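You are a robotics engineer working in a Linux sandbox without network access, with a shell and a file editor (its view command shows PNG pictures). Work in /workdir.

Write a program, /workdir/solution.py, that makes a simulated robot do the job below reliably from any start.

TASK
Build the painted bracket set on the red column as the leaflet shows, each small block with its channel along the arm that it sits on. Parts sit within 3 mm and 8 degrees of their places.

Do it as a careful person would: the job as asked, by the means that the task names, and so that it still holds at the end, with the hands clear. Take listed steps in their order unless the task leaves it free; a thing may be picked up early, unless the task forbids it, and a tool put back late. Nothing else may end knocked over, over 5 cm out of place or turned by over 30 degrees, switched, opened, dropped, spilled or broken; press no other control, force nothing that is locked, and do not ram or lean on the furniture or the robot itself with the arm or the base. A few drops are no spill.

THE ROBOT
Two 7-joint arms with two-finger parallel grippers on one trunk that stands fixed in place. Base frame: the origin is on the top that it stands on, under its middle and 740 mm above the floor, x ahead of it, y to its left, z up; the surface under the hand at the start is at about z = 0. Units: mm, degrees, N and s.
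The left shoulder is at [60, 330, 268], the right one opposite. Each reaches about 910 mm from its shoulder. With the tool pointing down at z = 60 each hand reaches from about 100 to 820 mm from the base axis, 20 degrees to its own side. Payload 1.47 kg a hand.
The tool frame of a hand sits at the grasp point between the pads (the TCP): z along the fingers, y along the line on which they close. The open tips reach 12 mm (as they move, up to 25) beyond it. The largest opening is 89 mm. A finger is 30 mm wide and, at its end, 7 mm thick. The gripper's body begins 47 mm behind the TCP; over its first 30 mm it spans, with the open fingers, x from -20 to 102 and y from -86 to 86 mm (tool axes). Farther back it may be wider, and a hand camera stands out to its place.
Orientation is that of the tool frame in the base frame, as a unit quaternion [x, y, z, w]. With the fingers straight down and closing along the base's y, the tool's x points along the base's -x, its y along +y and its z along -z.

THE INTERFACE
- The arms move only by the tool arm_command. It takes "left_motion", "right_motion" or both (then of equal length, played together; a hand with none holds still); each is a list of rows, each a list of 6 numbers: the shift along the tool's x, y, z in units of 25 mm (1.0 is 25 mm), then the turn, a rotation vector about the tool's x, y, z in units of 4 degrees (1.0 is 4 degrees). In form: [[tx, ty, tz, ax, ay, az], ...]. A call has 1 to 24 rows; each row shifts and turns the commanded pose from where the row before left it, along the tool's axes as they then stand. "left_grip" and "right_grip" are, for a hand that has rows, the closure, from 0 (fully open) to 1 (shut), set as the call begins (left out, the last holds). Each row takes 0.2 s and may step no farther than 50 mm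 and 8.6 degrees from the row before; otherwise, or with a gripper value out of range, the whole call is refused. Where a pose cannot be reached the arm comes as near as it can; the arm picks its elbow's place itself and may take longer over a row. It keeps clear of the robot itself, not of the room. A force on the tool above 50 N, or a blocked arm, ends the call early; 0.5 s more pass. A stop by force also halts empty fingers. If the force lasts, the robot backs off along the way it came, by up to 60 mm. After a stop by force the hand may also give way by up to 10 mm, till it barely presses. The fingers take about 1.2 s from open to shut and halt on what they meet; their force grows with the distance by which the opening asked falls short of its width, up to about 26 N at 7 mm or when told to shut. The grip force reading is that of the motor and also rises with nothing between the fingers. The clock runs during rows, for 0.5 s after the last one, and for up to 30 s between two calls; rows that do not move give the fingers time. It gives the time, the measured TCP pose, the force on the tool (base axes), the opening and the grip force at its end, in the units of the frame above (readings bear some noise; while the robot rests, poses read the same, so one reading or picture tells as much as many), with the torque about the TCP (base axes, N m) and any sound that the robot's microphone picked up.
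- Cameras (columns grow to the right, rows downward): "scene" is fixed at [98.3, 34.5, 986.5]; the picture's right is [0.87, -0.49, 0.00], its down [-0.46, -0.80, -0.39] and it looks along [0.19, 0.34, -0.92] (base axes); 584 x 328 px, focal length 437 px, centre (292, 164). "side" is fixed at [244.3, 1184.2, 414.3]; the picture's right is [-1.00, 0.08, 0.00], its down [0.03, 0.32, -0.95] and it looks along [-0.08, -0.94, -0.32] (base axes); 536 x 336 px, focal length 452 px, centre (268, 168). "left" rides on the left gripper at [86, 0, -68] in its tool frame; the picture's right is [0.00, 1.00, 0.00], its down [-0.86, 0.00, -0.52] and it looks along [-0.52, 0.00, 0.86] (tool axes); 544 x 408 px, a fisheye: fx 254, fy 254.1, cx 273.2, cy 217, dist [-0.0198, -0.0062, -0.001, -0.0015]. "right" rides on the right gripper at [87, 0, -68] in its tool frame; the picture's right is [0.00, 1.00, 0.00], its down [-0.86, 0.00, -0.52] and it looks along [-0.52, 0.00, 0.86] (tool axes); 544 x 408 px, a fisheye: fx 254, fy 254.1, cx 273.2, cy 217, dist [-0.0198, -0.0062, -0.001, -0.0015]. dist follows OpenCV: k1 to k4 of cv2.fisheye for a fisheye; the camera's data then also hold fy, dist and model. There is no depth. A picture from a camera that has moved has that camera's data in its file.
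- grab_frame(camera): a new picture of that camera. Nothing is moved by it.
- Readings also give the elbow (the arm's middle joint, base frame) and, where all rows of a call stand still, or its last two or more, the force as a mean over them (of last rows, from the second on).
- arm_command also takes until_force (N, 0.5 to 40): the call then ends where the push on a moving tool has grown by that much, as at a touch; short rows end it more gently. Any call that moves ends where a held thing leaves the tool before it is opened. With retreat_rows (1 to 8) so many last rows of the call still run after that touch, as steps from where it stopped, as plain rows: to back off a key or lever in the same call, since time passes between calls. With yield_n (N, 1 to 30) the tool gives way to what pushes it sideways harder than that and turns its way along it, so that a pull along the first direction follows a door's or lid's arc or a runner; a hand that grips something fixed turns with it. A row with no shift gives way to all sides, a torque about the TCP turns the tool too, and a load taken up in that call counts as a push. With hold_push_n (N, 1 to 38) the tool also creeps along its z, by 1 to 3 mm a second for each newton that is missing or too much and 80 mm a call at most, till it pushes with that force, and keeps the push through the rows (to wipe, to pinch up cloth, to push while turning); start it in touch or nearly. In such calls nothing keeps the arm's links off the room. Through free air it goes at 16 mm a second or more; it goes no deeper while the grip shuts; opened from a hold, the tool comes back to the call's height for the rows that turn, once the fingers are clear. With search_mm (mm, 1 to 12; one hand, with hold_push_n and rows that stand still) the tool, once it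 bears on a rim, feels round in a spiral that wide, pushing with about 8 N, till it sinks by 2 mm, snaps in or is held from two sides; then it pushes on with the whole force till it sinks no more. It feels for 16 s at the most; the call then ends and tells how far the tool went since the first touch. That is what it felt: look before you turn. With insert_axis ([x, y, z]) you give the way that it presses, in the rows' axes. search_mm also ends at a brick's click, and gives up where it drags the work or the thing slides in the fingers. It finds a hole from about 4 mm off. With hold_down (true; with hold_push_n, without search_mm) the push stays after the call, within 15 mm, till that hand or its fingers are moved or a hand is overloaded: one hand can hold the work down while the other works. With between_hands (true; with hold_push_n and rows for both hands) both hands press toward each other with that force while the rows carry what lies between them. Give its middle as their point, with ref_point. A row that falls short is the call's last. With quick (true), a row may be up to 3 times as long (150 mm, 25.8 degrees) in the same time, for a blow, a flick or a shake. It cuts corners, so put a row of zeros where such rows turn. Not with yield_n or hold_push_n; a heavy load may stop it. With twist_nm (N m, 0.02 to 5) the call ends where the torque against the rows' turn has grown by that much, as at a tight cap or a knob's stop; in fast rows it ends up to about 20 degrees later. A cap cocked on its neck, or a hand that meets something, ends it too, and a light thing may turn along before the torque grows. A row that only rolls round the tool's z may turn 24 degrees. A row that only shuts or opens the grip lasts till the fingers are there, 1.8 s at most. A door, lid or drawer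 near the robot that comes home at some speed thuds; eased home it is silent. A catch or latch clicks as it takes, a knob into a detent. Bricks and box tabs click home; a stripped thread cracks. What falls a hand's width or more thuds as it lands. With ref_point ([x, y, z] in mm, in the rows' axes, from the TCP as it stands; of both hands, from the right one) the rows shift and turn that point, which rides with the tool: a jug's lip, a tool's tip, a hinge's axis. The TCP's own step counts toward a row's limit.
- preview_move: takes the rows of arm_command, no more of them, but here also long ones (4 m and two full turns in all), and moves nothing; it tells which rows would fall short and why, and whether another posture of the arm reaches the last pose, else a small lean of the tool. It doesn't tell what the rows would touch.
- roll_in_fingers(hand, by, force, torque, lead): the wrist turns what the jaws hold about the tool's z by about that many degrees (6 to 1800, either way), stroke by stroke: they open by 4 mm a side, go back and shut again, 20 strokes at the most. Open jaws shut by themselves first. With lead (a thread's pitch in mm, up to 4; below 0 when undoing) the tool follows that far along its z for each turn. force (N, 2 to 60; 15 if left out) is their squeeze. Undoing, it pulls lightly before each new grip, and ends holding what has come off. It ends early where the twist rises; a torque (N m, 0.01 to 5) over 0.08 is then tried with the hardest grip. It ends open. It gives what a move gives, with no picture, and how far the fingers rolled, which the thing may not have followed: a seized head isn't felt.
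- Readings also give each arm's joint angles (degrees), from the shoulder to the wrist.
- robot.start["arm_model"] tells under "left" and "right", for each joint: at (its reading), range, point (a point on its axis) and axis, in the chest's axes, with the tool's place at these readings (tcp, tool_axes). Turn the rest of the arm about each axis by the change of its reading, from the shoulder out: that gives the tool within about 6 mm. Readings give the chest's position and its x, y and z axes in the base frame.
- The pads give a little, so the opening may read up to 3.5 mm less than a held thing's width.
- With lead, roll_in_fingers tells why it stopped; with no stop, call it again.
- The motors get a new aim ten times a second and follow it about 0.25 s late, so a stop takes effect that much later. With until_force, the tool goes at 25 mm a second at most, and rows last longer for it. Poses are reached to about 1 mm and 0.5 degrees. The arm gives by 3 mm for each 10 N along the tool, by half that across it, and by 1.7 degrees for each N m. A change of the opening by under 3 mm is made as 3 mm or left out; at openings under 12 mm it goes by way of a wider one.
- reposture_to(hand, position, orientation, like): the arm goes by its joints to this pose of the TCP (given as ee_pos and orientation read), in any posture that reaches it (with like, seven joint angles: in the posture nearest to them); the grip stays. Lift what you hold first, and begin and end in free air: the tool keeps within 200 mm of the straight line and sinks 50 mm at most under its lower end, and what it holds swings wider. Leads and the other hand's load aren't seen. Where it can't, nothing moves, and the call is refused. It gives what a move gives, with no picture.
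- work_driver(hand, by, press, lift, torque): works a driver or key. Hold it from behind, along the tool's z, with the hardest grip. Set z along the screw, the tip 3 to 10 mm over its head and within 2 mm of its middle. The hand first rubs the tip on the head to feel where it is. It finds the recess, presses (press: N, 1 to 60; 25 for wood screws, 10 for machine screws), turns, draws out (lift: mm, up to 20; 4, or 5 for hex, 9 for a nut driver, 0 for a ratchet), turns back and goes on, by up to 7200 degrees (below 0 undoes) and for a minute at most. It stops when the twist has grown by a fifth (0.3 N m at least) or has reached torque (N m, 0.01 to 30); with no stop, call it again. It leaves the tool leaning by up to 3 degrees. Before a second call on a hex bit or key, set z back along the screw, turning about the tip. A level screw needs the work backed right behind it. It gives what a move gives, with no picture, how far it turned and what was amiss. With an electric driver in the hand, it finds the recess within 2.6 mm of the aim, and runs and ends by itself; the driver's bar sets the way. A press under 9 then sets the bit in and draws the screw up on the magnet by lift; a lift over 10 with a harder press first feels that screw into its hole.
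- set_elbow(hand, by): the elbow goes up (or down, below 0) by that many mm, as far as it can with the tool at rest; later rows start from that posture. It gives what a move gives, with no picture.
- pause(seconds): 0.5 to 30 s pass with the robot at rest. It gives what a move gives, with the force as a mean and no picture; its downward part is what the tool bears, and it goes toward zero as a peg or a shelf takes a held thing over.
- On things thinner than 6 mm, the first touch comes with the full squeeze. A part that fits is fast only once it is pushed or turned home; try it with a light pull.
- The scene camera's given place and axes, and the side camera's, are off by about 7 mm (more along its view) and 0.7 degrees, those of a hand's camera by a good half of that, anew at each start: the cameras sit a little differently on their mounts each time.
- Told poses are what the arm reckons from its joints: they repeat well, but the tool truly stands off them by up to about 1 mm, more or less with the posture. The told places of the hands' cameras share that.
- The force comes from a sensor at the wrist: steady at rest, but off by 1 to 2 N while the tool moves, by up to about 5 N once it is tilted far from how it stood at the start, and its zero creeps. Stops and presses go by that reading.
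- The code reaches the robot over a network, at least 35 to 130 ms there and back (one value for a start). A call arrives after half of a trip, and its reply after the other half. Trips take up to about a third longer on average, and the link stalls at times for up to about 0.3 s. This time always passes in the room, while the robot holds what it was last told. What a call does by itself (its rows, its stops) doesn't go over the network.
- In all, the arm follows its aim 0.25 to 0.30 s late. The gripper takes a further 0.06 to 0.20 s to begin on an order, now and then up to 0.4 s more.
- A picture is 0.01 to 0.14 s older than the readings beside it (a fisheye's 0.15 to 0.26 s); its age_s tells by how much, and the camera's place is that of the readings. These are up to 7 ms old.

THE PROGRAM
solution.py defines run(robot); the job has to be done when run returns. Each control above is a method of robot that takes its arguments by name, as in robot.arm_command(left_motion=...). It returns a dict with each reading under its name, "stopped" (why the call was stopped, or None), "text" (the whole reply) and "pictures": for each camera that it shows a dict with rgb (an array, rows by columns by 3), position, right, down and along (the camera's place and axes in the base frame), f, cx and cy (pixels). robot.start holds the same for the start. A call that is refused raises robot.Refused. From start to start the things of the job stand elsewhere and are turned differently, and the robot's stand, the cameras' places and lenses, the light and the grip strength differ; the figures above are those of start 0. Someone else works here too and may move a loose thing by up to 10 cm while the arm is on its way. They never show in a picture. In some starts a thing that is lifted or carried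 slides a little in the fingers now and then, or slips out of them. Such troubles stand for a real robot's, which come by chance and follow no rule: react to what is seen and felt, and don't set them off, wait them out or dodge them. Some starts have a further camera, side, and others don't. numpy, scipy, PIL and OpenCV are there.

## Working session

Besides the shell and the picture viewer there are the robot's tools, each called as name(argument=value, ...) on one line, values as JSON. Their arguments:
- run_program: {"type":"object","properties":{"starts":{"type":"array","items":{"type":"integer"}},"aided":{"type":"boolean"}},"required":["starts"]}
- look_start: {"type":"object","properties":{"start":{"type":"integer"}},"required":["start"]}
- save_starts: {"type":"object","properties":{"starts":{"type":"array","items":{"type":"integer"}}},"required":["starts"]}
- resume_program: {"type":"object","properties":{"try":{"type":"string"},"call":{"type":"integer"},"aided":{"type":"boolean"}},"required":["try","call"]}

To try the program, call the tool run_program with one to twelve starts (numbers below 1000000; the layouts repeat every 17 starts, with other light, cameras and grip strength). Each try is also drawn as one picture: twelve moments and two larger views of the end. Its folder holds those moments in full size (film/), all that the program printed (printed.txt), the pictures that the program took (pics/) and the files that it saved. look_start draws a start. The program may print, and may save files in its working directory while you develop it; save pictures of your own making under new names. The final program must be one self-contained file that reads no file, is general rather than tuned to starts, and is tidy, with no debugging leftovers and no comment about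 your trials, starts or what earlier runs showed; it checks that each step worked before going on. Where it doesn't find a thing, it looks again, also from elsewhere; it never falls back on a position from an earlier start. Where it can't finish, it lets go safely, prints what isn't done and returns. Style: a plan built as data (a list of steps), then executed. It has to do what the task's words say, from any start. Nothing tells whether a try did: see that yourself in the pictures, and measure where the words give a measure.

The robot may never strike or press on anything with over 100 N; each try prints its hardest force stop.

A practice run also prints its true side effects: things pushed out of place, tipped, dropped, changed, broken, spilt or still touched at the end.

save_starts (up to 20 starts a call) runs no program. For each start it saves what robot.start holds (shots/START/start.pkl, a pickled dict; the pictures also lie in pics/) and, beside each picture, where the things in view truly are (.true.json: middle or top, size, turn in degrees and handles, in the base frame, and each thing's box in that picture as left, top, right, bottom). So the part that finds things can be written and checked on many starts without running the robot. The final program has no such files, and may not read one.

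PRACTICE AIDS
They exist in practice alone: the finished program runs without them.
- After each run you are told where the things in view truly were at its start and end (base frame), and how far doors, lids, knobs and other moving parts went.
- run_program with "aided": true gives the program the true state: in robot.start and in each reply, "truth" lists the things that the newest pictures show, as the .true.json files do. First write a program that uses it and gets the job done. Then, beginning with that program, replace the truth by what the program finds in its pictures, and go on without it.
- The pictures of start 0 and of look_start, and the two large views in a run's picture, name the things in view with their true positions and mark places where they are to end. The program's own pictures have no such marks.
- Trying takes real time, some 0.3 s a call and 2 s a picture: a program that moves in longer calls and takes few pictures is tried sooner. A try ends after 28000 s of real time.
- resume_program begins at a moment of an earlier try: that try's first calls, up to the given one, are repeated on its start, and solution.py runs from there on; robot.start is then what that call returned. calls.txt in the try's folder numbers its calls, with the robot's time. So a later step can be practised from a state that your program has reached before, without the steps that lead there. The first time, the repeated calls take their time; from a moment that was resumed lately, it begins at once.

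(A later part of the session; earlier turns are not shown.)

```bash
cd /workdir && cat src/b_vision.py src/b_vision2.py
```

```text
# ---------------------------------------------------------------- pictures and edge fitting

class View:
    """One picture with its camera. A hand camera's mount error is taken from its arm."""

    def __init__(self, picture, arm=None):
        self.data, self.arm = picture, arm
        self.rgb = picture['rgb'].astype(np.float32)
        self.told = np.eye(4)
        self.told[:3] = np.array([picture[key] for key in ('right', 'down', 'along', 'position')]).T
        self.told[:3, :3] = Rotation.from_matrix(self.told[:3, :3]).as_matrix()
        self.focal = np.array([picture['f'], picture.get('fy', picture['f'])])
        self.centre = np.array([picture['cx'], picture['cy']]) - 0.5
        self.dist = picture.get('dist')
        self.jitter = np.zeros(6)
        if arm:
            self.tool = arm.pose
            self.gripper = Solid(gripper_pieces(arm.opening))

    @property
    def pose(self):
        error = self.jitter + (self.arm.mount if self.arm else 0)
        return self.told @ nudged(np.eye(4), error)

    @cached_property
    def masks(self):
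        return paint_masks(self.rgb)

    def bend(self, angle):
        return angle * (1 + sum(k * angle ** (2 * i + 2) for i, k in enumerate(self.dist)))

    def pixels(self, local):
        """Where points in the camera's frame appear."""
        if self.dist is None:
            return self.centre + self.focal * local[..., :2] / np.maximum(local[..., 2:], 1e-3)
        radius = norm(local[..., :2]) + 1e-9
        angle = np.minimum(np.arctan2(radius, local[..., 2]), 1.5)
        return self.centre + self.focal * local[..., :2] * (self.bend(angle) / radius)[..., None]

    def project(self, points):
        return self.pixels(place(inverse(self.pose), points))

    def ground(self, pixels, height):
        """The points at that height that appear at these pixels."""
        flat = (np.asarray(pixels, float) - self.centre) / self.focal
        depth = np.ones(flat.shape[:-1])
        if self.dist is not None:
            radius = angle = norm(flat) + 1e-9
            for _ in range(6):
                angle = angle + radius - self.bend(angle)
            depth = radius / np.tan(angle)
        pose = self.pose
        rays = np.concatenate([flat, depth[..., None]], -1) @ pose[:3, :3].T
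        return pose[:3, 3] + rays * ((height - pose[2, 3]) / np.minimum(rays[..., 2:], -1e-3))

    def covers(self, pixels, margin=5):
        size = np.array(self.rgb.shape[1::-1])
        inside = ((pixels > margin) & (pixels < size - margin)).all(-1)
        if self.arm:
            inside &= norm(pixels - size / 2) < size[0] / 2 - 10 - margin
            inside &= pixels[..., 1] < 0.86 * size[1] - margin
        return inside

    def pose_of(self, part):
        """The part's pose in the base frame when the picture was taken."""
        return self.tool @ part.pose if part.holder else part.pose

    def shows(self, points, others=()):
        """Which points lie in the picture and are hidden by neither the gripper nor the others."""
        eye = self.pose[:3, 3]
        seen = self.covers(self.project(points))
        solids = [(other.shape, self.pose_of(other)) for other in others]
        for solid, pose in solids + ([(self.gripper, self.tool)] if self.arm else []):
            back = inverse(pose)
            seen[seen] = ~solid.hides(place(back, eye), place(back, points[seen]))
        return seen


class Trace:
    """The edge samples of one part that one picture shows, and where the picture has them."""

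    def __init__(self, view, part, others):
        self.view, self.part = view, part
        shape, pose = part.shape, view.pose_of(part)
        seen = view.shows(place(pose, shape.points), [part, *(o for o in others if o is not part)])
        self.points, self.tangents = shape.points[seen], shape.tangents[seen]
        self.weight = np.ones(len(self.points))
        side = place(inverse(pose), view.pose[:3, 3])[1]
        if shape.colour in ('green', 'blue') and abs(side) > 12:
            lined = (self.points[:, 1] * np.sign(side) > 8.9) & (np.abs(self.points[:, 0]) > 12)
            self.weight[lined] = 0.15

    def search(self, reach):
        """Looks across each edge, as far as reach pixels, for the nearest clear step in colour."""
        view, pose = self.view, self.view.pose_of(self.part)
        at = view.project(place(pose, self.points))
        along = view.project(place(pose, self.points + self.tangents)) - at
        spacing = 2 * norm(along) + 1e-9
        along *= 2 / spacing[:, None]
        self.normals = np.c_[-along[:, 1], along[:, 0]]
        step = 0.25 if reach < 4 else 0.5
        span = round(0.75 / step) if reach < 4 else 2
        offsets = np.arange(-reach - 1.5, reach + 1.51, step)
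        grid = (at[:, None, None] + self.normals[:, None, None] * offsets[:, None, None]
                + along[:, None, None] * np.array([-1.0, 0, 1])[:, None])
        grid = grid.reshape(len(at), -1, 2).astype(np.float32)
        colours = cv2.remap(view.rgb, grid[..., 0], grid[..., 1], cv2.INTER_CUBIC)
        colours = colours.reshape(len(at), len(offsets), 3, 3).mean(2)
        change = colours[:, 2 * span:] - colours[:, :-2 * span]
        if self.part.shape is not COLUMN:
            change = change - 0.6 * change.mean(-1, keepdims=True)
        strength, offsets = norm(change), offsets[span + 1:-span - 1]
        middle = strength[:, 1:-1]
        peaks = (middle > strength[:, :-2]) & (middle >= strength[:, 2:])
        score = peaks * np.sqrt(middle) * np.exp(-(offsets / reach) ** 2)
        best, rows = score.argmax(1), np.arange(len(at))
        before, peak, after = (strength[rows, best + i] for i in range(3))
        self.offsets = offsets[best] + (step / 2 * (before - after) / (before - 2 * peak + after - 1e-9)).clip(-step, step)
        self.found = at + self.normals * self.offsets[:, None]
        gain = np.sqrt(90 / (colours.mean((1, 2)) + 15)).clip(1, 1.6)
        self.clear = np.clip((gain * peak - 2.5) / 8, 0, 1) * peaks.any(1)
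        self.share = self.weight * np.minimum(spacing / 3, 1)
        if reach < 2.5:
            gaps = at[None] - at[:, None]
            across = np.abs(np.einsum('ijk,ik->ij', gaps, self.normals))
            crowded = ((across > 0.5) & (across < 2.2) & (norm(gaps) < 2.8)).any(1)
            self.share = self.share * np.where(crowded, 0.15, 1)

    def equations(self, pivot):
        """The misfit of each sample, and its slopes for a step of the part and of the camera."""
        view, camera = self.view, self.view.pose
        points = place(view.pose_of(self.part), self.points)
        local = place(inverse(camera), points)
        at = view.pixels(local)
        slope = np.stack([((view.pixels(local + 0.01 * axis) - at) * self.normals).sum(1) / 0.01
                          for axis in np.eye(3)], 1)
        parent = inverse(view.tool) @ camera if self.part.holder else camera
        outer = slope @ parent[:3, :3].T
        lever = place(self.part.pose, self.points) - pivot
        return (((at - self.found) * self.normals).sum(1),
                np.c_[outer, np.radians(np.cross(lever, outer))],
                -np.c_[slope, np.radians(np.cross(local, slope))])


COARSE = (6, 4, 3, 2, 1.5, 1.5)


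def fit(groups, views, others=(), reaches=COARSE, calibrate=False):
    """Moves each group of parts, as one body, onto its edges in the views.

    groups holds (parts, how far they may be off: 3 lengths and 3 angles). With calibrate the
    cameras' mounts are fitted too. Returns each group's share of edges that the pictures confirm.
    """
    parts = [part for members, _ in groups for part in members]
    blockers = parts + [other for other in others if other not in parts]
    arms = list({view.arm: None for view in views}) if calibrate else []
    loose = list(views) if calibrate else []
    doubts = ([doubt for _, doubt in groups] + [(4, 4, 4, 0.5, 0.5, 0.5)] * len(arms)
              + [(0.3, 0.3, 0.3, 0.04, 0.04, 0.04)] * len(loose))
    stiffness = 1 / np.ravel(doubts).astype(float) ** 2
    starts = [members[0].pose for members, _ in groups]
    slot = {item: 6 * i for i, item in enumerate([*range(len(groups)), *arms, *loose])}
    traces = []
    for count, reach in enumerate(reaches):
        if count % 2 == 0:
            traces = [(i, Trace(view, part, blockers)) for i, (members, _) in enumerate(groups)
                      for part in members for view in views]
            traces = [(i, trace) for i, trace in traces if len(trace.points) > 4]
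        for _, trace in traces:
            trace.search(reach)
        for softness in (reach / 2, reach / 3.5):
            state = np.concatenate([difference(members[0].pose, start) for (members, _), start in zip(groups, starts)]
                                   + [arm.mount for arm in arms] + [view.jitter for view in loose])
            matrix, gradient = np.diag(stiffness), stiffness * state
            for i, trace in traces:
                misfit, of_part, of_camera = trace.equations(groups[i][0][0].pose[:3, 3])
                items = [i, trace.view.arm, trace.view] if calibrate else [i]
                index = np.concatenate([slot[item] + np.arange(6) for item in items])
                slopes = np.c_[of_part, of_camera, of_camera][:, :len(index)]
                weight = trace.clear * trace.share / (1 + (misfit / softness) ** 2) ** 2 / softness ** 2 / 2
                matrix[np.ix_(index, index)] += slopes.T @ (slopes * weight[:, None])
                gradient[index] += slopes.T @ (weight * misfit)
            steps = -np.linalg.solve(matrix, gradient).reshape(-1, 6)
            for (members, _), step in zip(groups, steps):
                pivot = members[0].pose[:3, 3]
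                change = shift(*pivot + step[:3]) @ turn(*step[3:]) @ shift(*-pivot)
                for part in members:
                    part.pose = change @ part.pose
            for arm in arms:
                arm.mount = arm.mount + steps[slot[arm] // 6]
            for view in loose:
                view.jitter = view.jitter + steps[slot[view] // 6]
    agreed, expected = np.zeros((len(groups), 2)), np.full((len(groups), 2), 1.0)
    for i, trace in traces:
        shares = trace.share[:, None] * (1 - trace.tangents[:, :2] ** 2)
        agreed[i] += shares[(trace.clear > 0.2) & (np.abs(trace.offsets) < 0.8)].sum(0)
        expected[i] += shares.sum(0)
    return np.sqrt((agreed / expected).prod(1))


# ---------------------------------------------------------------- finding things

HUES = {'gold': (36, 9, 0.4), 'green': (147, 25, 0.22), 'blue': (221, 16, 0.3), 'red': (4, 11, 0.35)}
Spot = namedtuple('Spot', 'middle yaw')
Lump = namedtuple('Lump', 'colour middle top heading')
ON_TABLE = (4, 4, 1, 0.1, 0.1, 4)
SURE = 0.5
TABLE = (300, 100)


def paint_masks(rgb):
    """Where a picture shows each paint, where anything grey, and where a wide, bare, grey surface."""
    smooth = cv2.GaussianBlur(rgb, (0, 0), 0.7)
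    _, saturation, value = cv2.split(cv2.cvtColor(smooth, cv2.COLOR_RGB2HSV))
    grey = np.median(smooth[(saturation < 0.3) & (value > 40)], axis=0)
    hue, saturation, value = cv2.split(cv2.cvtColor(smooth / grey, cv2.COLOR_RGB2HSV))
    masks = {colour: (np.abs(wrap(hue - middle)) < width) & (saturation > least) & (value > 0.22)
             for colour, (middle, width, least) in HUES.items()}
    masks['grey'] = (saturation < 0.2) & (value > 0.4)
    level = np.log(cv2.GaussianBlur(value, (0, 0), 1.0) + 0.1)
    plain = masks['grey'] & (np.hypot(*np.gradient(level)) < 0.025)
    wide = ndimage.distance_transform_edt(plain) > 3
    labels = ndimage.label(wide)[0]
    masks['bare'] = wide & (np.bincount(labels.ravel())[labels] > 9000)
    return masks


def sample(view, points, *masks):
    """The masks of a view at these points; 0 where the picture does not cover them."""
    pixels = view.project(points).astype(np.float32)
    pixels[~view.covers(pixels, 0)] = -10
    return [cv2.remap(mask.astype(np.float32), pixels[..., 0], pixels[..., 1], cv2.INTER_LINEAR) for mask in masks]


def footprint(views, colour, height, middle, radius, cell):
    """A map, seen from above, of where the views agree on one paint at that height."""
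    axis = np.arange(-radius, radius, cell)
    points = np.dstack([*np.meshgrid(axis + middle[0], axis + middle[1]), np.full((len(axis),) * 2, height)])
    votes, against, count = np.zeros((3, len(axis), len(axis)))
    for view in views:
        painted, grey = sample(view, points, view.masks[colour], view.masks['grey'])
        rays = view.pose[:3, 3] - points
        weight = (100 * rays[..., 2] / norm(rays) ** 2) ** 2
        votes, against, count = votes + weight * painted, against + weight * grey, count + painted
    agreed = ((votes > 2 * against) & (count > min(1.5, len(views) / 2 - 0.4))).astype(np.uint8)
    for operation in (cv2.MORPH_CLOSE, cv2.MORPH_OPEN):
        agreed = cv2.morphologyEx(agreed, operation, np.ones((3, 3)))
    return agreed, points


def patches(agreed):
    """The connected patches of a map; one that narrows between two wide places is split there."""
    depth = ndimage.distance_transform_edt(agreed)
    labels, _ = ndimage.label(agreed)
    cores = depth > 0.5 * np.r_[np.inf, ndimage.maximum(depth, labels, range(1, labels.max() + 1))][labels]
    seeds, _ = ndimage.label(cores)
    split = seeds[tuple(ndimage.distance_transform_edt(seeds == 0, return_indices=True)[1])] * agreed
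    whole = [np.nonzero(labels == label) for label in range(1, labels.max() + 1)]
    return whole + [np.nonzero(split == label) for cells in whole if len(np.unique(split[cells])) > 1
                    for label in np.unique(split[cells])]


def spots(views, shape, middle, radius):
    """The places near middle that have the paint and about the size of the shape."""
    size = shape.high - shape.low if shape is not COLUMN else (52, 48, 48)
    height = 100 if shape is COLUMN else 15
    agreed, points = footprint(views, shape.colour, height, middle, radius, 4.0 if shape is COLUMN else 2.0)
    found = []
    for cells in patches(agreed) if agreed.any() else ():
        centre, sides, yaw = cv2.minAreaRect(points[cells][:, :2].astype(np.float32))
        length, width = max(sides), min(sides)
        if 0.75 * size[0] < length < size[0] + (60 if shape is COLUMN else 30) \
                and 0.6 * min(size) < width < max(size[1:]) + 25:
            found.append(Spot(np.array([*centre, 0]), yaw if sides[0] > sides[1] else yaw + 90))
    return found


def lying(shape, spot, yaw=0.0):
    """The pose of the shape standing at the spot, turned by yaw against it."""
    return shift(*spot.middle) @ turn(z=spot.yaw + yaw)


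def nearest_views(views, point, count, others=()):
    """The views that show the point from nearest."""
    showing = [view for view in views if view.shows(point[None], others)[0]]
    return sorted(showing, key=lambda view: norm(view.pose[:3, 3] - point))[:count]


def best_fit(shape, poses, views, others, doubt, reaches):
    """Fits the shape from each of the poses. Returns the best agreement and its part."""
    best = (0.0, None)
    for pose, slide in itertools.product(poses, (0, -9, 9) if shape.colour in ('green', 'blue') else (0,)):
        part = Part(shape, pose @ shift(slide))
        agreement, = fit([([part], doubt)], views, others, reaches)
        if agreement > best[0]:
            best = max(best, (agreement * painted_share(part, views, others), part), key=lambda entry: entry[0])
    return best


def recognise(shape, spot, views, others):
    """Tries the ways in which the shape can stand at the spot. Returns the best agreement and its part."""
    stride = {'gold': 30, 'red': 9}.get(shape.colour, 180)
    return best_fit(shape, [lying(shape, spot, yaw) for yaw in range(0, shape.period, stride)],
                    nearest_views(views, spot.middle + (0, 0, 15), 4), others,
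                    (8, 8, 1, 0.2, 0.2, 15), (8, 6, 4, 3, 2, 1.5))


def painted_share(part, views, others):
    """How much of the part's inside shows its paint, in the view that shows it best."""
    shape, shares = part.shape, [0.0]
    inner = np.array([corners.mean(0) * 0.6 + corner * 0.4 for corners in shape.pieces for corner in corners])
    inner = inner[(inner[:, 2] > 60) & (inner[:, 2] < 125)] if shape is COLUMN else inner
    for view in views:
        points = place(view.pose_of(part), inner)
        seen = view.shows(points, [other for other in others if other is not part])
        if seen.mean() > 0.3:
            shares.append(sample(view, points[seen][None], view.masks[shape.colour])[0].mean())
    return min(1.0, max(shares) / 0.8)


def overlap(first, second):
    inside = first.shape.distance(place(inverse(first.pose) @ second.pose, second.shape.points)) < -1
    return inside.mean() > 0.05 or norm(first.middle - second.middle) < 14


def discover(shape, count, views, known, middle, radius):
    """Up to count parts of that shape that the views show standing near middle, besides the known ones."""
    places = [spot for spot in spots(views, shape, middle, radius)
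              if not any(overlap(part, Part(shape, lying(shape, spot))) for part in known if part.shape is shape)]
    rated = [recognise(shape, spot, views, known) for spot in places]
    found = []
    for agreement, part in ranked(rated):
        note('  rated', shape.name, agreement, part and part.middle, part and lean_of(part.pose))  #D
        if agreement > SURE and len(found) < count and not any(overlap(other, part) for other in known + found):
            found.append(part)
    return found


def widened(mask, margin):
    return cv2.dilate(mask.astype(np.uint8), np.ones((2 * margin + 1,) * 2)) > 0


def silhouette(view, parts, margin=0):
    """The pixels that the parts cover in a view."""
    mask = np.zeros(view.rgb.shape[:2], np.uint8)
    for part in parts:
        for corners in part.shape.pieces:
            spread = (corners[:, None] + corners).reshape(-1, 3) / 2 if len(corners) < 30 else corners
            pixels = view.project(place(view.pose_of(part), spread))
            cv2.fillConvexPoly(mask, cv2.convexHull(np.round(8 * pixels).astype(np.int32)), 1, shift=3)
    return widened(mask, margin)


def stray_paint(view, colour, known):
    """Where a view shows a paint that none of the known parts accounts for."""
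    tenons = [Part(TENON, part.pose) for part in known if part.shape is COLUMN]
    return view.masks[colour] & ~silhouette(view, [part for part in known + tenons if part.shape.colour == colour], 2)


def clouds(views, colour, known, room, middle, radius, cell):
    """The lumps of space near middle, and in the free room if given, in which the views agree on stray paint."""
    axis = np.arange(-radius, radius, cell)
    points = np.stack(np.meshgrid(axis + middle[0], axis + middle[1], np.arange(cell / 2, 270, cell)), -1)
    flat = points.reshape(len(axis), -1, 3)
    votes, against, count = np.zeros((3, *flat.shape[:2]))
    for view in views:
        stray = stray_paint(view, colour, known)
        empty = view.masks['grey'] & ~widened(stray, 1) & ~silhouette(view, known, 2)
        painted, unpainted = sample(view, flat, stray, empty)
        weight = (100 / norm(flat - view.pose[:3, 3])) ** 2
        votes, against, count = votes + weight * painted, against + weight * unpainted, count + painted
    agreed = ((votes > 3 * against) & (count > 1.6)).reshape(points.shape[:3])
    if room:
        agreed[agreed] = room.depth_at(points[agreed]) > 0
    labels, _ = ndimage.label(agreed, np.ones((3, 3, 3)))
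    depth, lumps = ndimage.distance_transform_edt(agreed, sampling=cell), []
    for label, window in enumerate(ndimage.find_objects(labels), 1):
        inside = labels[window] == label
        cells, depths = points[window][inside], depth[window][inside]
        if depths.max() > 7 and len(cells) * cell ** 3 > 2500:
            lumps.append(lump_of(colour, cells, depths))
    return [lump for lump in lumps if lump.middle[0] > NEAR_EDGE
            and (lump.middle[2] < 60 or any(part.gap(lump.middle) < 50 for part in known))]


def lump_of(colour, cells, depths):
    """Sums up a cloud of cells by its thickest ball or, for an arm's colour, its thickest straight stretch."""
    core = cells[depths > 0.65 * depths.max()]
    samples = cells[np.argsort(-depths)[np.linspace(0, len(cells) // 2, 40).astype(int)]]
    if colour == 'gold':
        offsets = [cells - sample for sample in samples]
    else:
        offsets = [np.cross(cells - a, (b - a) / norm(b - a)) for a, b in itertools.combinations(samples, 2) if any(a != b)]
    weights = max((depths ** 2 * (norm(offset) < 15) for offset in offsets), key=np.sum)
    middle = np.average(cells, 0, weights)
    heading = np.linalg.eigh((cells - middle).T * weights @ (cells - middle))[1][:, -1]
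    return Lump(colour, middle, core[:, 2].max() + 15, heading)


def guesses(shape, lump):
    """Poses that sample the ways in which the shape can fill the lump: in the air and, if that is near, on the table."""
    if shape.colour == 'gold':
        leans = [turn(y=lean) @ turn(z=side) for lean in (64, 90, 135) for side in range(0, shape.period, 90)]
        aloft = flat = ([turn(z=yaw) @ lean for lean in leans for yaw in range(0, 360, 20)]
                        + [turn(z=yaw) @ turn(y=lean) for lean in (0, 180) for yaw in range(0, shape.period, 20)])
    else:
        x, y, z = lump.heading
        ways = [turn(x=roll) @ shift(slide) for roll in range(0, 360, 45) for slide in (0, -20, 20)]
        flat = [turn(z=math.degrees(math.atan2(y, x))) @ way for way in ways]
        aloft = [turn(z=math.degrees(math.atan2(y, x))) @ turn(y=-math.degrees(math.asin(z))) @ way for way in ways]
    for attitudes, on_table in ((flat, True), (aloft, False)):
        for attitude in attitudes:
            part = Part(shape, shift(*lump.middle) @ attitude @ shift(*-shape.middle))
            if part.foot < 40 if on_table else part.foot > -6:
                yield raised(part.pose, -part.foot * on_table)


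class Match:
    """Rates and improves poses of a part by its edges, by its paint and by whether something bears it."""

    def __init__(self, colour, views, others):
        self.views, self.others = views, others
        self.masks = [(stray_paint(view, colour, others), ~silhouette(view, others, 2)) for view in views]

    def outline(self, part):
        """How well the part's outline and the stray paint round it cover each other."""
        common = either = 1e-9
        for view, (stray, unhidden) in zip(self.views, self.masks):
            shape = silhouette(view, [part])
            inside, around = shape & unhidden, stray & widened(shape, 10) & ~widened(shape, 1)
            common, either = common + (inside & stray).sum(), either + inside.sum() + around.sum()
        return common / either

    def refined(self, shape, pose, doubt=(5, 5, 5, 10, 10, 10)):
        """The score and the part, fitted from that pose."""
        part = Part(shape, pose)
        agreement, = fit([([part], doubt)], self.views, self.others, (6, 4, 3, 2, 1.5))
        points = place(part.pose, shape.points)
        gap = min(part.foot, *(other.gap(points) for other in self.others))
        afloat, sunk = gap > 3, max(0, -gap - 2)
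        return math.sqrt(agreement * self.outline(part)) - 0.15 * afloat - 0.1 * sunk, part

    def variants(self, part):
        """Fits of the part from poses near its own: turned a little and, if it is an arm, slid along itself."""
        shape, compact = part.shape, part.shape.colour == 'gold'
        twins = [Part(shape, part.pose @ shift(*shape.middle) @ turn(*axis * angle) @ shift(*-shape.middle))
                 for axis in np.eye(3) for angle in ((-40, -18, 18, 40) if compact else (-6, 6))]
        poses = [raised(twin.pose, part.foot - twin.foot) for twin in twins]
        if not compact:
            slid = [Part(shape, part.pose @ shift(slide)) for slide in range(-80, 81, 5)]
            poses += [twin.pose for twin in sorted(slid, key=self.outline)[-4:]]
        return [self.refined(shape, pose) for pose in poses]


def ranked(entries):
    return sorted(entries, key=lambda entry: -entry[0])


def any_pose(shapes, lump, views, others):
    """Fits one of the shapes to the lump, however it may lie. Returns the best score and its part."""
    views = nearest_views(views, lump.middle, 4, others) or nearest_views(views, lump.middle, 4)
    match, rated = Match(lump.colour, views, others), [(0.0, None)]
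    for shape in shapes:
        parts = [Part(shape, pose) for pose in guesses(shape, lump)]
        rough = [(fit([([part], (8, 8, 8, 15, 15, 15))], views[:3], others, (12, 8, 5, 3, 2))[0], part) for part in parts]
        fine = [match.refined(shape, part.pose) for _, part in ranked(rough)[:20]]
        for count in (6, 2):
            fine += [entry for _, part in ranked(fine)[:count] for entry in match.variants(part)]
        rated += fine
    score, part = ranked(rated)[0]
    if part and lean_of(part.pose) < 15 and part.foot < 8:
        rival, upright = match.refined(part.shape, shift(*part.pose[:2, 3]) @ turn(z=yaw_of(part.pose)), ON_TABLE)
        if rival > score - 0.05:
            return rival, upright
    return score, part


def calibrate(parts, views, reaches):
    """Fits the hand cameras' mounts together with parts that stand on the table."""
    return fit([([part], (6, 6, 0.3, 0.05, 0.05, 10)) for part in parts], views, (), reaches, calibrate=True)


class Room:
    """How far each place over the table is from whatever no picture has looked through."""

    CELL = 10.0
    LOW, HIGH = np.array([-200.0, -800, 20]), np.array([800.0, 1000, 290])

    def __init__(self):
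        axes = [np.arange(low, high + 1, self.CELL) for low, high in zip(self.LOW, self.HIGH)]
        self.points = np.stack(np.meshgrid(*axes, indexing='ij'), -1)
        self.free = np.zeros(self.points.shape[:3], bool)
        self.depth = np.maximum(self.points[..., 2] - self.HIGH[2], 0)

    def carve(self, views, parts, robot):
        """Frees what lies before bare table in a view, and the places of the parts and the robot."""
        flat = self.points.reshape(len(self.points), -1, 3)
        for view in views:
            self.free |= sample(view, flat, view.masks['bare'])[0].reshape(self.free.shape) > 0.5
        for part in parts:
            near = norm(self.points - part.middle) < part.shape.radius + 30
            self.free[near] |= part.shape.distance(place(inverse(part.pose), self.points[near])) < 30
        for *middle, radius in robot:
            self.free |= norm(self.points - middle) < radius + 40
        standing = np.logical_and.accumulate(ndimage.binary_dilation(~self.free, np.ones((5, 5, 1))), axis=2)
        self.depth = ndimage.distance_transform_edt(self.free | ~standing, sampling=self.CELL) - self.CELL / 2

    def depth_at(self, points):
        depth = ndimage.map_coordinates(self.depth, ((points - self.LOW) / self.CELL).T, order=1, mode='nearest')
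        return depth + np.maximum(points[:, 2] - self.HIGH[2], 0)

    def gap(self, balls):
        return (self.depth_at(balls[:, :3]) - balls[:, 3]).min()
```

```bash
cd /workdir && cat dev/t.py dev/build.sh dev/exp8.py dev/n.sh; ls runs 2>/dev/null | tail -3; ls
```

```text
import glob, pickle, numpy as np
np.set_printoptions(precision=2,suppress=True,linewidth=170)
for _f in sorted(glob.glob('/workdir/src/*.py')): exec(compile(open(_f).read(),_f,'exec'))
from PIL import Image
def note(*a): pass
class FakeArm:
    def __init__(s,name): s.name=name; s.mount=np.zeros(6)
def rdpose(rd,h):
    T=np.eye(4); T[:3,:3]=Rotation.from_quat(rd[h+'_orientation']).as_matrix(); T[:3,3]=rd[h+'_ee_pos']; return T
def mkview(pic,rd,arm):
    arm.pose=rdpose(rd,arm.name); arm.opening=rd[arm.name+'_grip_width']; return View(pic,arm)
def draw(v,parts,S=4,crop=None,gain=1.6):
    im=cv2.resize(np.clip(v.rgb*gain,0,255).astype(np.uint8),None,fx=S,fy=S,interpolation=cv2.INTER_CUBIC); U=[]
    for p in parts:
        t=Trace(v,p,parts); u=(v.project(place(v.pose_of(p),t.points))+.5)*S-.5; U.append(u)
        for a in u: cv2.circle(im,(int(round(a[0])),int(round(a[1]))),1 if S>2 else 0,(255,0,255),-1)
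    if crop:
        U=np.vstack(U); c=(U.min(0)+U.max(0))/2; r=(U.max(0)-U.min(0)).max()/2+25
        im=cv2.resize(cv2.getRectSubPix(im,(int(2*r),int(2*r)),tuple(c)),(crop,crop),interpolation=cv2.INTER_AREA)
    return im[::-1,::-1] if v.arm else im
def mont(ims,n=3,name='/workdir/v/a.png'):
    h=max(i.shape[0] for i in ims); w=max(i.shape[1] for i in ims)
    W=np.zeros((h*((len(ims)+n-1)//n),w*min(n,len(ims)),3),np.uint8)
    for j,i in enumerate(ims): W[(j//n)*h:(j//n)*h+i.shape[0],(j%n)*w:(j%n)*w+i.shape[1]]=i
    Image.fromarray(W).save(name)
BYNAME={'column plinth':COLUMN,'large cap block':CAP,'small block':BLOCK,'short green arm':SHORT_GREEN,'short blue arm':SHORT_BLUE,'long green arm':LONG_GREEN,'long blue arm':LONG_BLUE}
def truthparts(T): return [Part(BYNAME[t['name']],shift(*t['centre'][:2],0)@turn(z=t['yaw'])) for t in T if t['name'] in BYNAME]
def loadviews(run):
    C,N=pickle.load(open(f'/workdir/runs/{run}/log.pkl','rb')); rd={}; AR={n:FakeArm(n) for n in ('left','right')}; V=[]; T={}
    for i,(n,k,r) in enumerate(C):
        rd.update(r)
        for t in r.get('truth',[]) or []: T[(t['name'],tuple(np.round(np.array(t['centre'])/8)))]=t
        if n=='grab_frame':
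            c=k['camera']; v=mkview(r['pictures'][c],rd,AR[c]) if c in AR else View(r['pictures'][c]); v.call=i; v.rd=dict(rd); V.append(v)
    return V,C,N,list(T.values())
SURV=[f'013_start{s}' for s in (17,18,19,20,21,22,24,26,28,31,32,33)]
SH={s.name:s for s in BYNAME.values()}
def loadrun(run):
    V,C,N,T=loadviews(run); return {v.call:v for v in V},C,N
def state(N,V,call,tag=None):
    """parts and mounts as of the first note at or after the call"""
    n=[x for x in N if x[0]-1>=call and (tag is None or x[1]==tag)][0]; AR={v.arm.name:v.arm for v in V.values() if v.arm}
    for k,m in zip(('left','right'),n[2]):
        if k in AR: AR[k].mount=m.copy()
    return [Part(SH[a],b.copy(),AR[h] if h else None) for a,b,h in n[3]]
def show(v,p,P,S=5,crop=560,gain=1.6):
    t=Trace(v,p,P); t.search(1.5); im=cv2.resize(np.clip(v.rgb*gain,0,255).astype(np.uint8),None,fx=S,fy=S,interpolation=cv2.INTER_CUBIC)
    U=(v.project(place(v.pose_of(p),t.points))+.5)*S-.5
    for u,c,o,w in zip(U,t.clear,t.offsets,t.share): cv2.circle(im,(int(round(u[0])),int(round(u[1]))),1,(255,0,0) if c<=.2 else (0,255,255) if abs(o)>=.8 else (255,255,255),-1)
    c=(U.min(0)+U.max(0))/2; r=(U.max(0)-U.min(0)).max()/2+6*S
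    return cv2.resize(cv2.getRectSubPix(im,(int(2*r),int(2*r)),tuple(c)),(crop,crop),interpolation=cv2.INTER_AREA)[::-1,::-1]
def rescene(run,call):
    """a Scout with the state of a logged run at that call"""
    V,C,N=loadrun(run); rd={}
    for n,k,r in C[:call+1]: rd.update(r)
    class R: start=rd
    B=Builder(R); S=B.scene; AR={a.name:a for a in B.arms}
    def fill(n):
        P=[Part(SH[a],b.copy(),AR[h] if h else None) for a,b,h in n[3]]; k=len(n[4])
        S.loose=P[:-k]; S.built=dict(zip(n[4],P[-k:]))
        for a,m in zip(B.arms,n[2]): a.mount=m.copy()
    for v in V.values(): v.arm=AR[v.arm.name] if v.arm else None
    n0=[n for n in N if n[1]=='prepare'][0]; fill(n0); S.map_room([v for c,v in V.items() if c<=n0[0]])
    fill([x for x in N if x[0]-1>=call][0])
    return B,S,V,C,N
#!/bin/bash
# build.sh [final | extra files...]
cd /workdir
if [ "$1" = final ]; then cat src/*.py | grep -v '#D$' > solution.py; else cat src/*.py dev/spy.py "$@" > solution.py; fi
python3 -m py_compile solution.py && wc -l solution.py; rm -rf __pycache__

# injected drops over the structure
_line_up=Builder.line_up; DROPS=None; RNG=None
def line_up2(self,step):
    global DROPS,RNG
    if DROPS is None:
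        RNG=np.random.default_rng(int(abs(self.arms[0].readings['left_joint angles'][0])*1000+abs(self.scene.column.middle[0])*1000))
        DROPS={PLAN[i].name for i in RNG.choice(np.arange(1,13),3,replace=False)}; note('#### will drop',sorted(DROPS))
    if step.name in DROPS:
        DROPS.discard(step.name); S,A=self.scene,self.arm; part=S.load(A)
        risk,goal=S.best_hold(A,alike(part.shape,self.goal_of(step)),self.grip)
        for _ in range(20):
            off=np.r_[RNG.normal(size=2)*25,step.fitting.rim+25+RNG.uniform(0,90)]
            pose=shift(*off)@goal@inverse(part.pose)
            if S.passing_risk(A,pose,6)<math.inf: break
        self.travel(A,pose)
        A.play([A.aim]*3,self.grip.width+14); note('#### DROP',step.name,off); print('drop',step.name,off.round())
        raise Trouble('injected drop')
    return _line_up(self,step)
Builder.line_up=line_up2
#!/bin/bash
# n.sh run [pattern]
grep -v "rated\|  truth" /workdir/runs/$1/notes.txt | awk '/ prepare /{f=1} f' | grep -E "${2:-.}" | sed 's/  */ /g; s/\[ /[/g' | cut -c1-${W:-200}
026_start107
026_start108
026_start109
dev
pics
runs
shots
solution.py
src
start0
v
```

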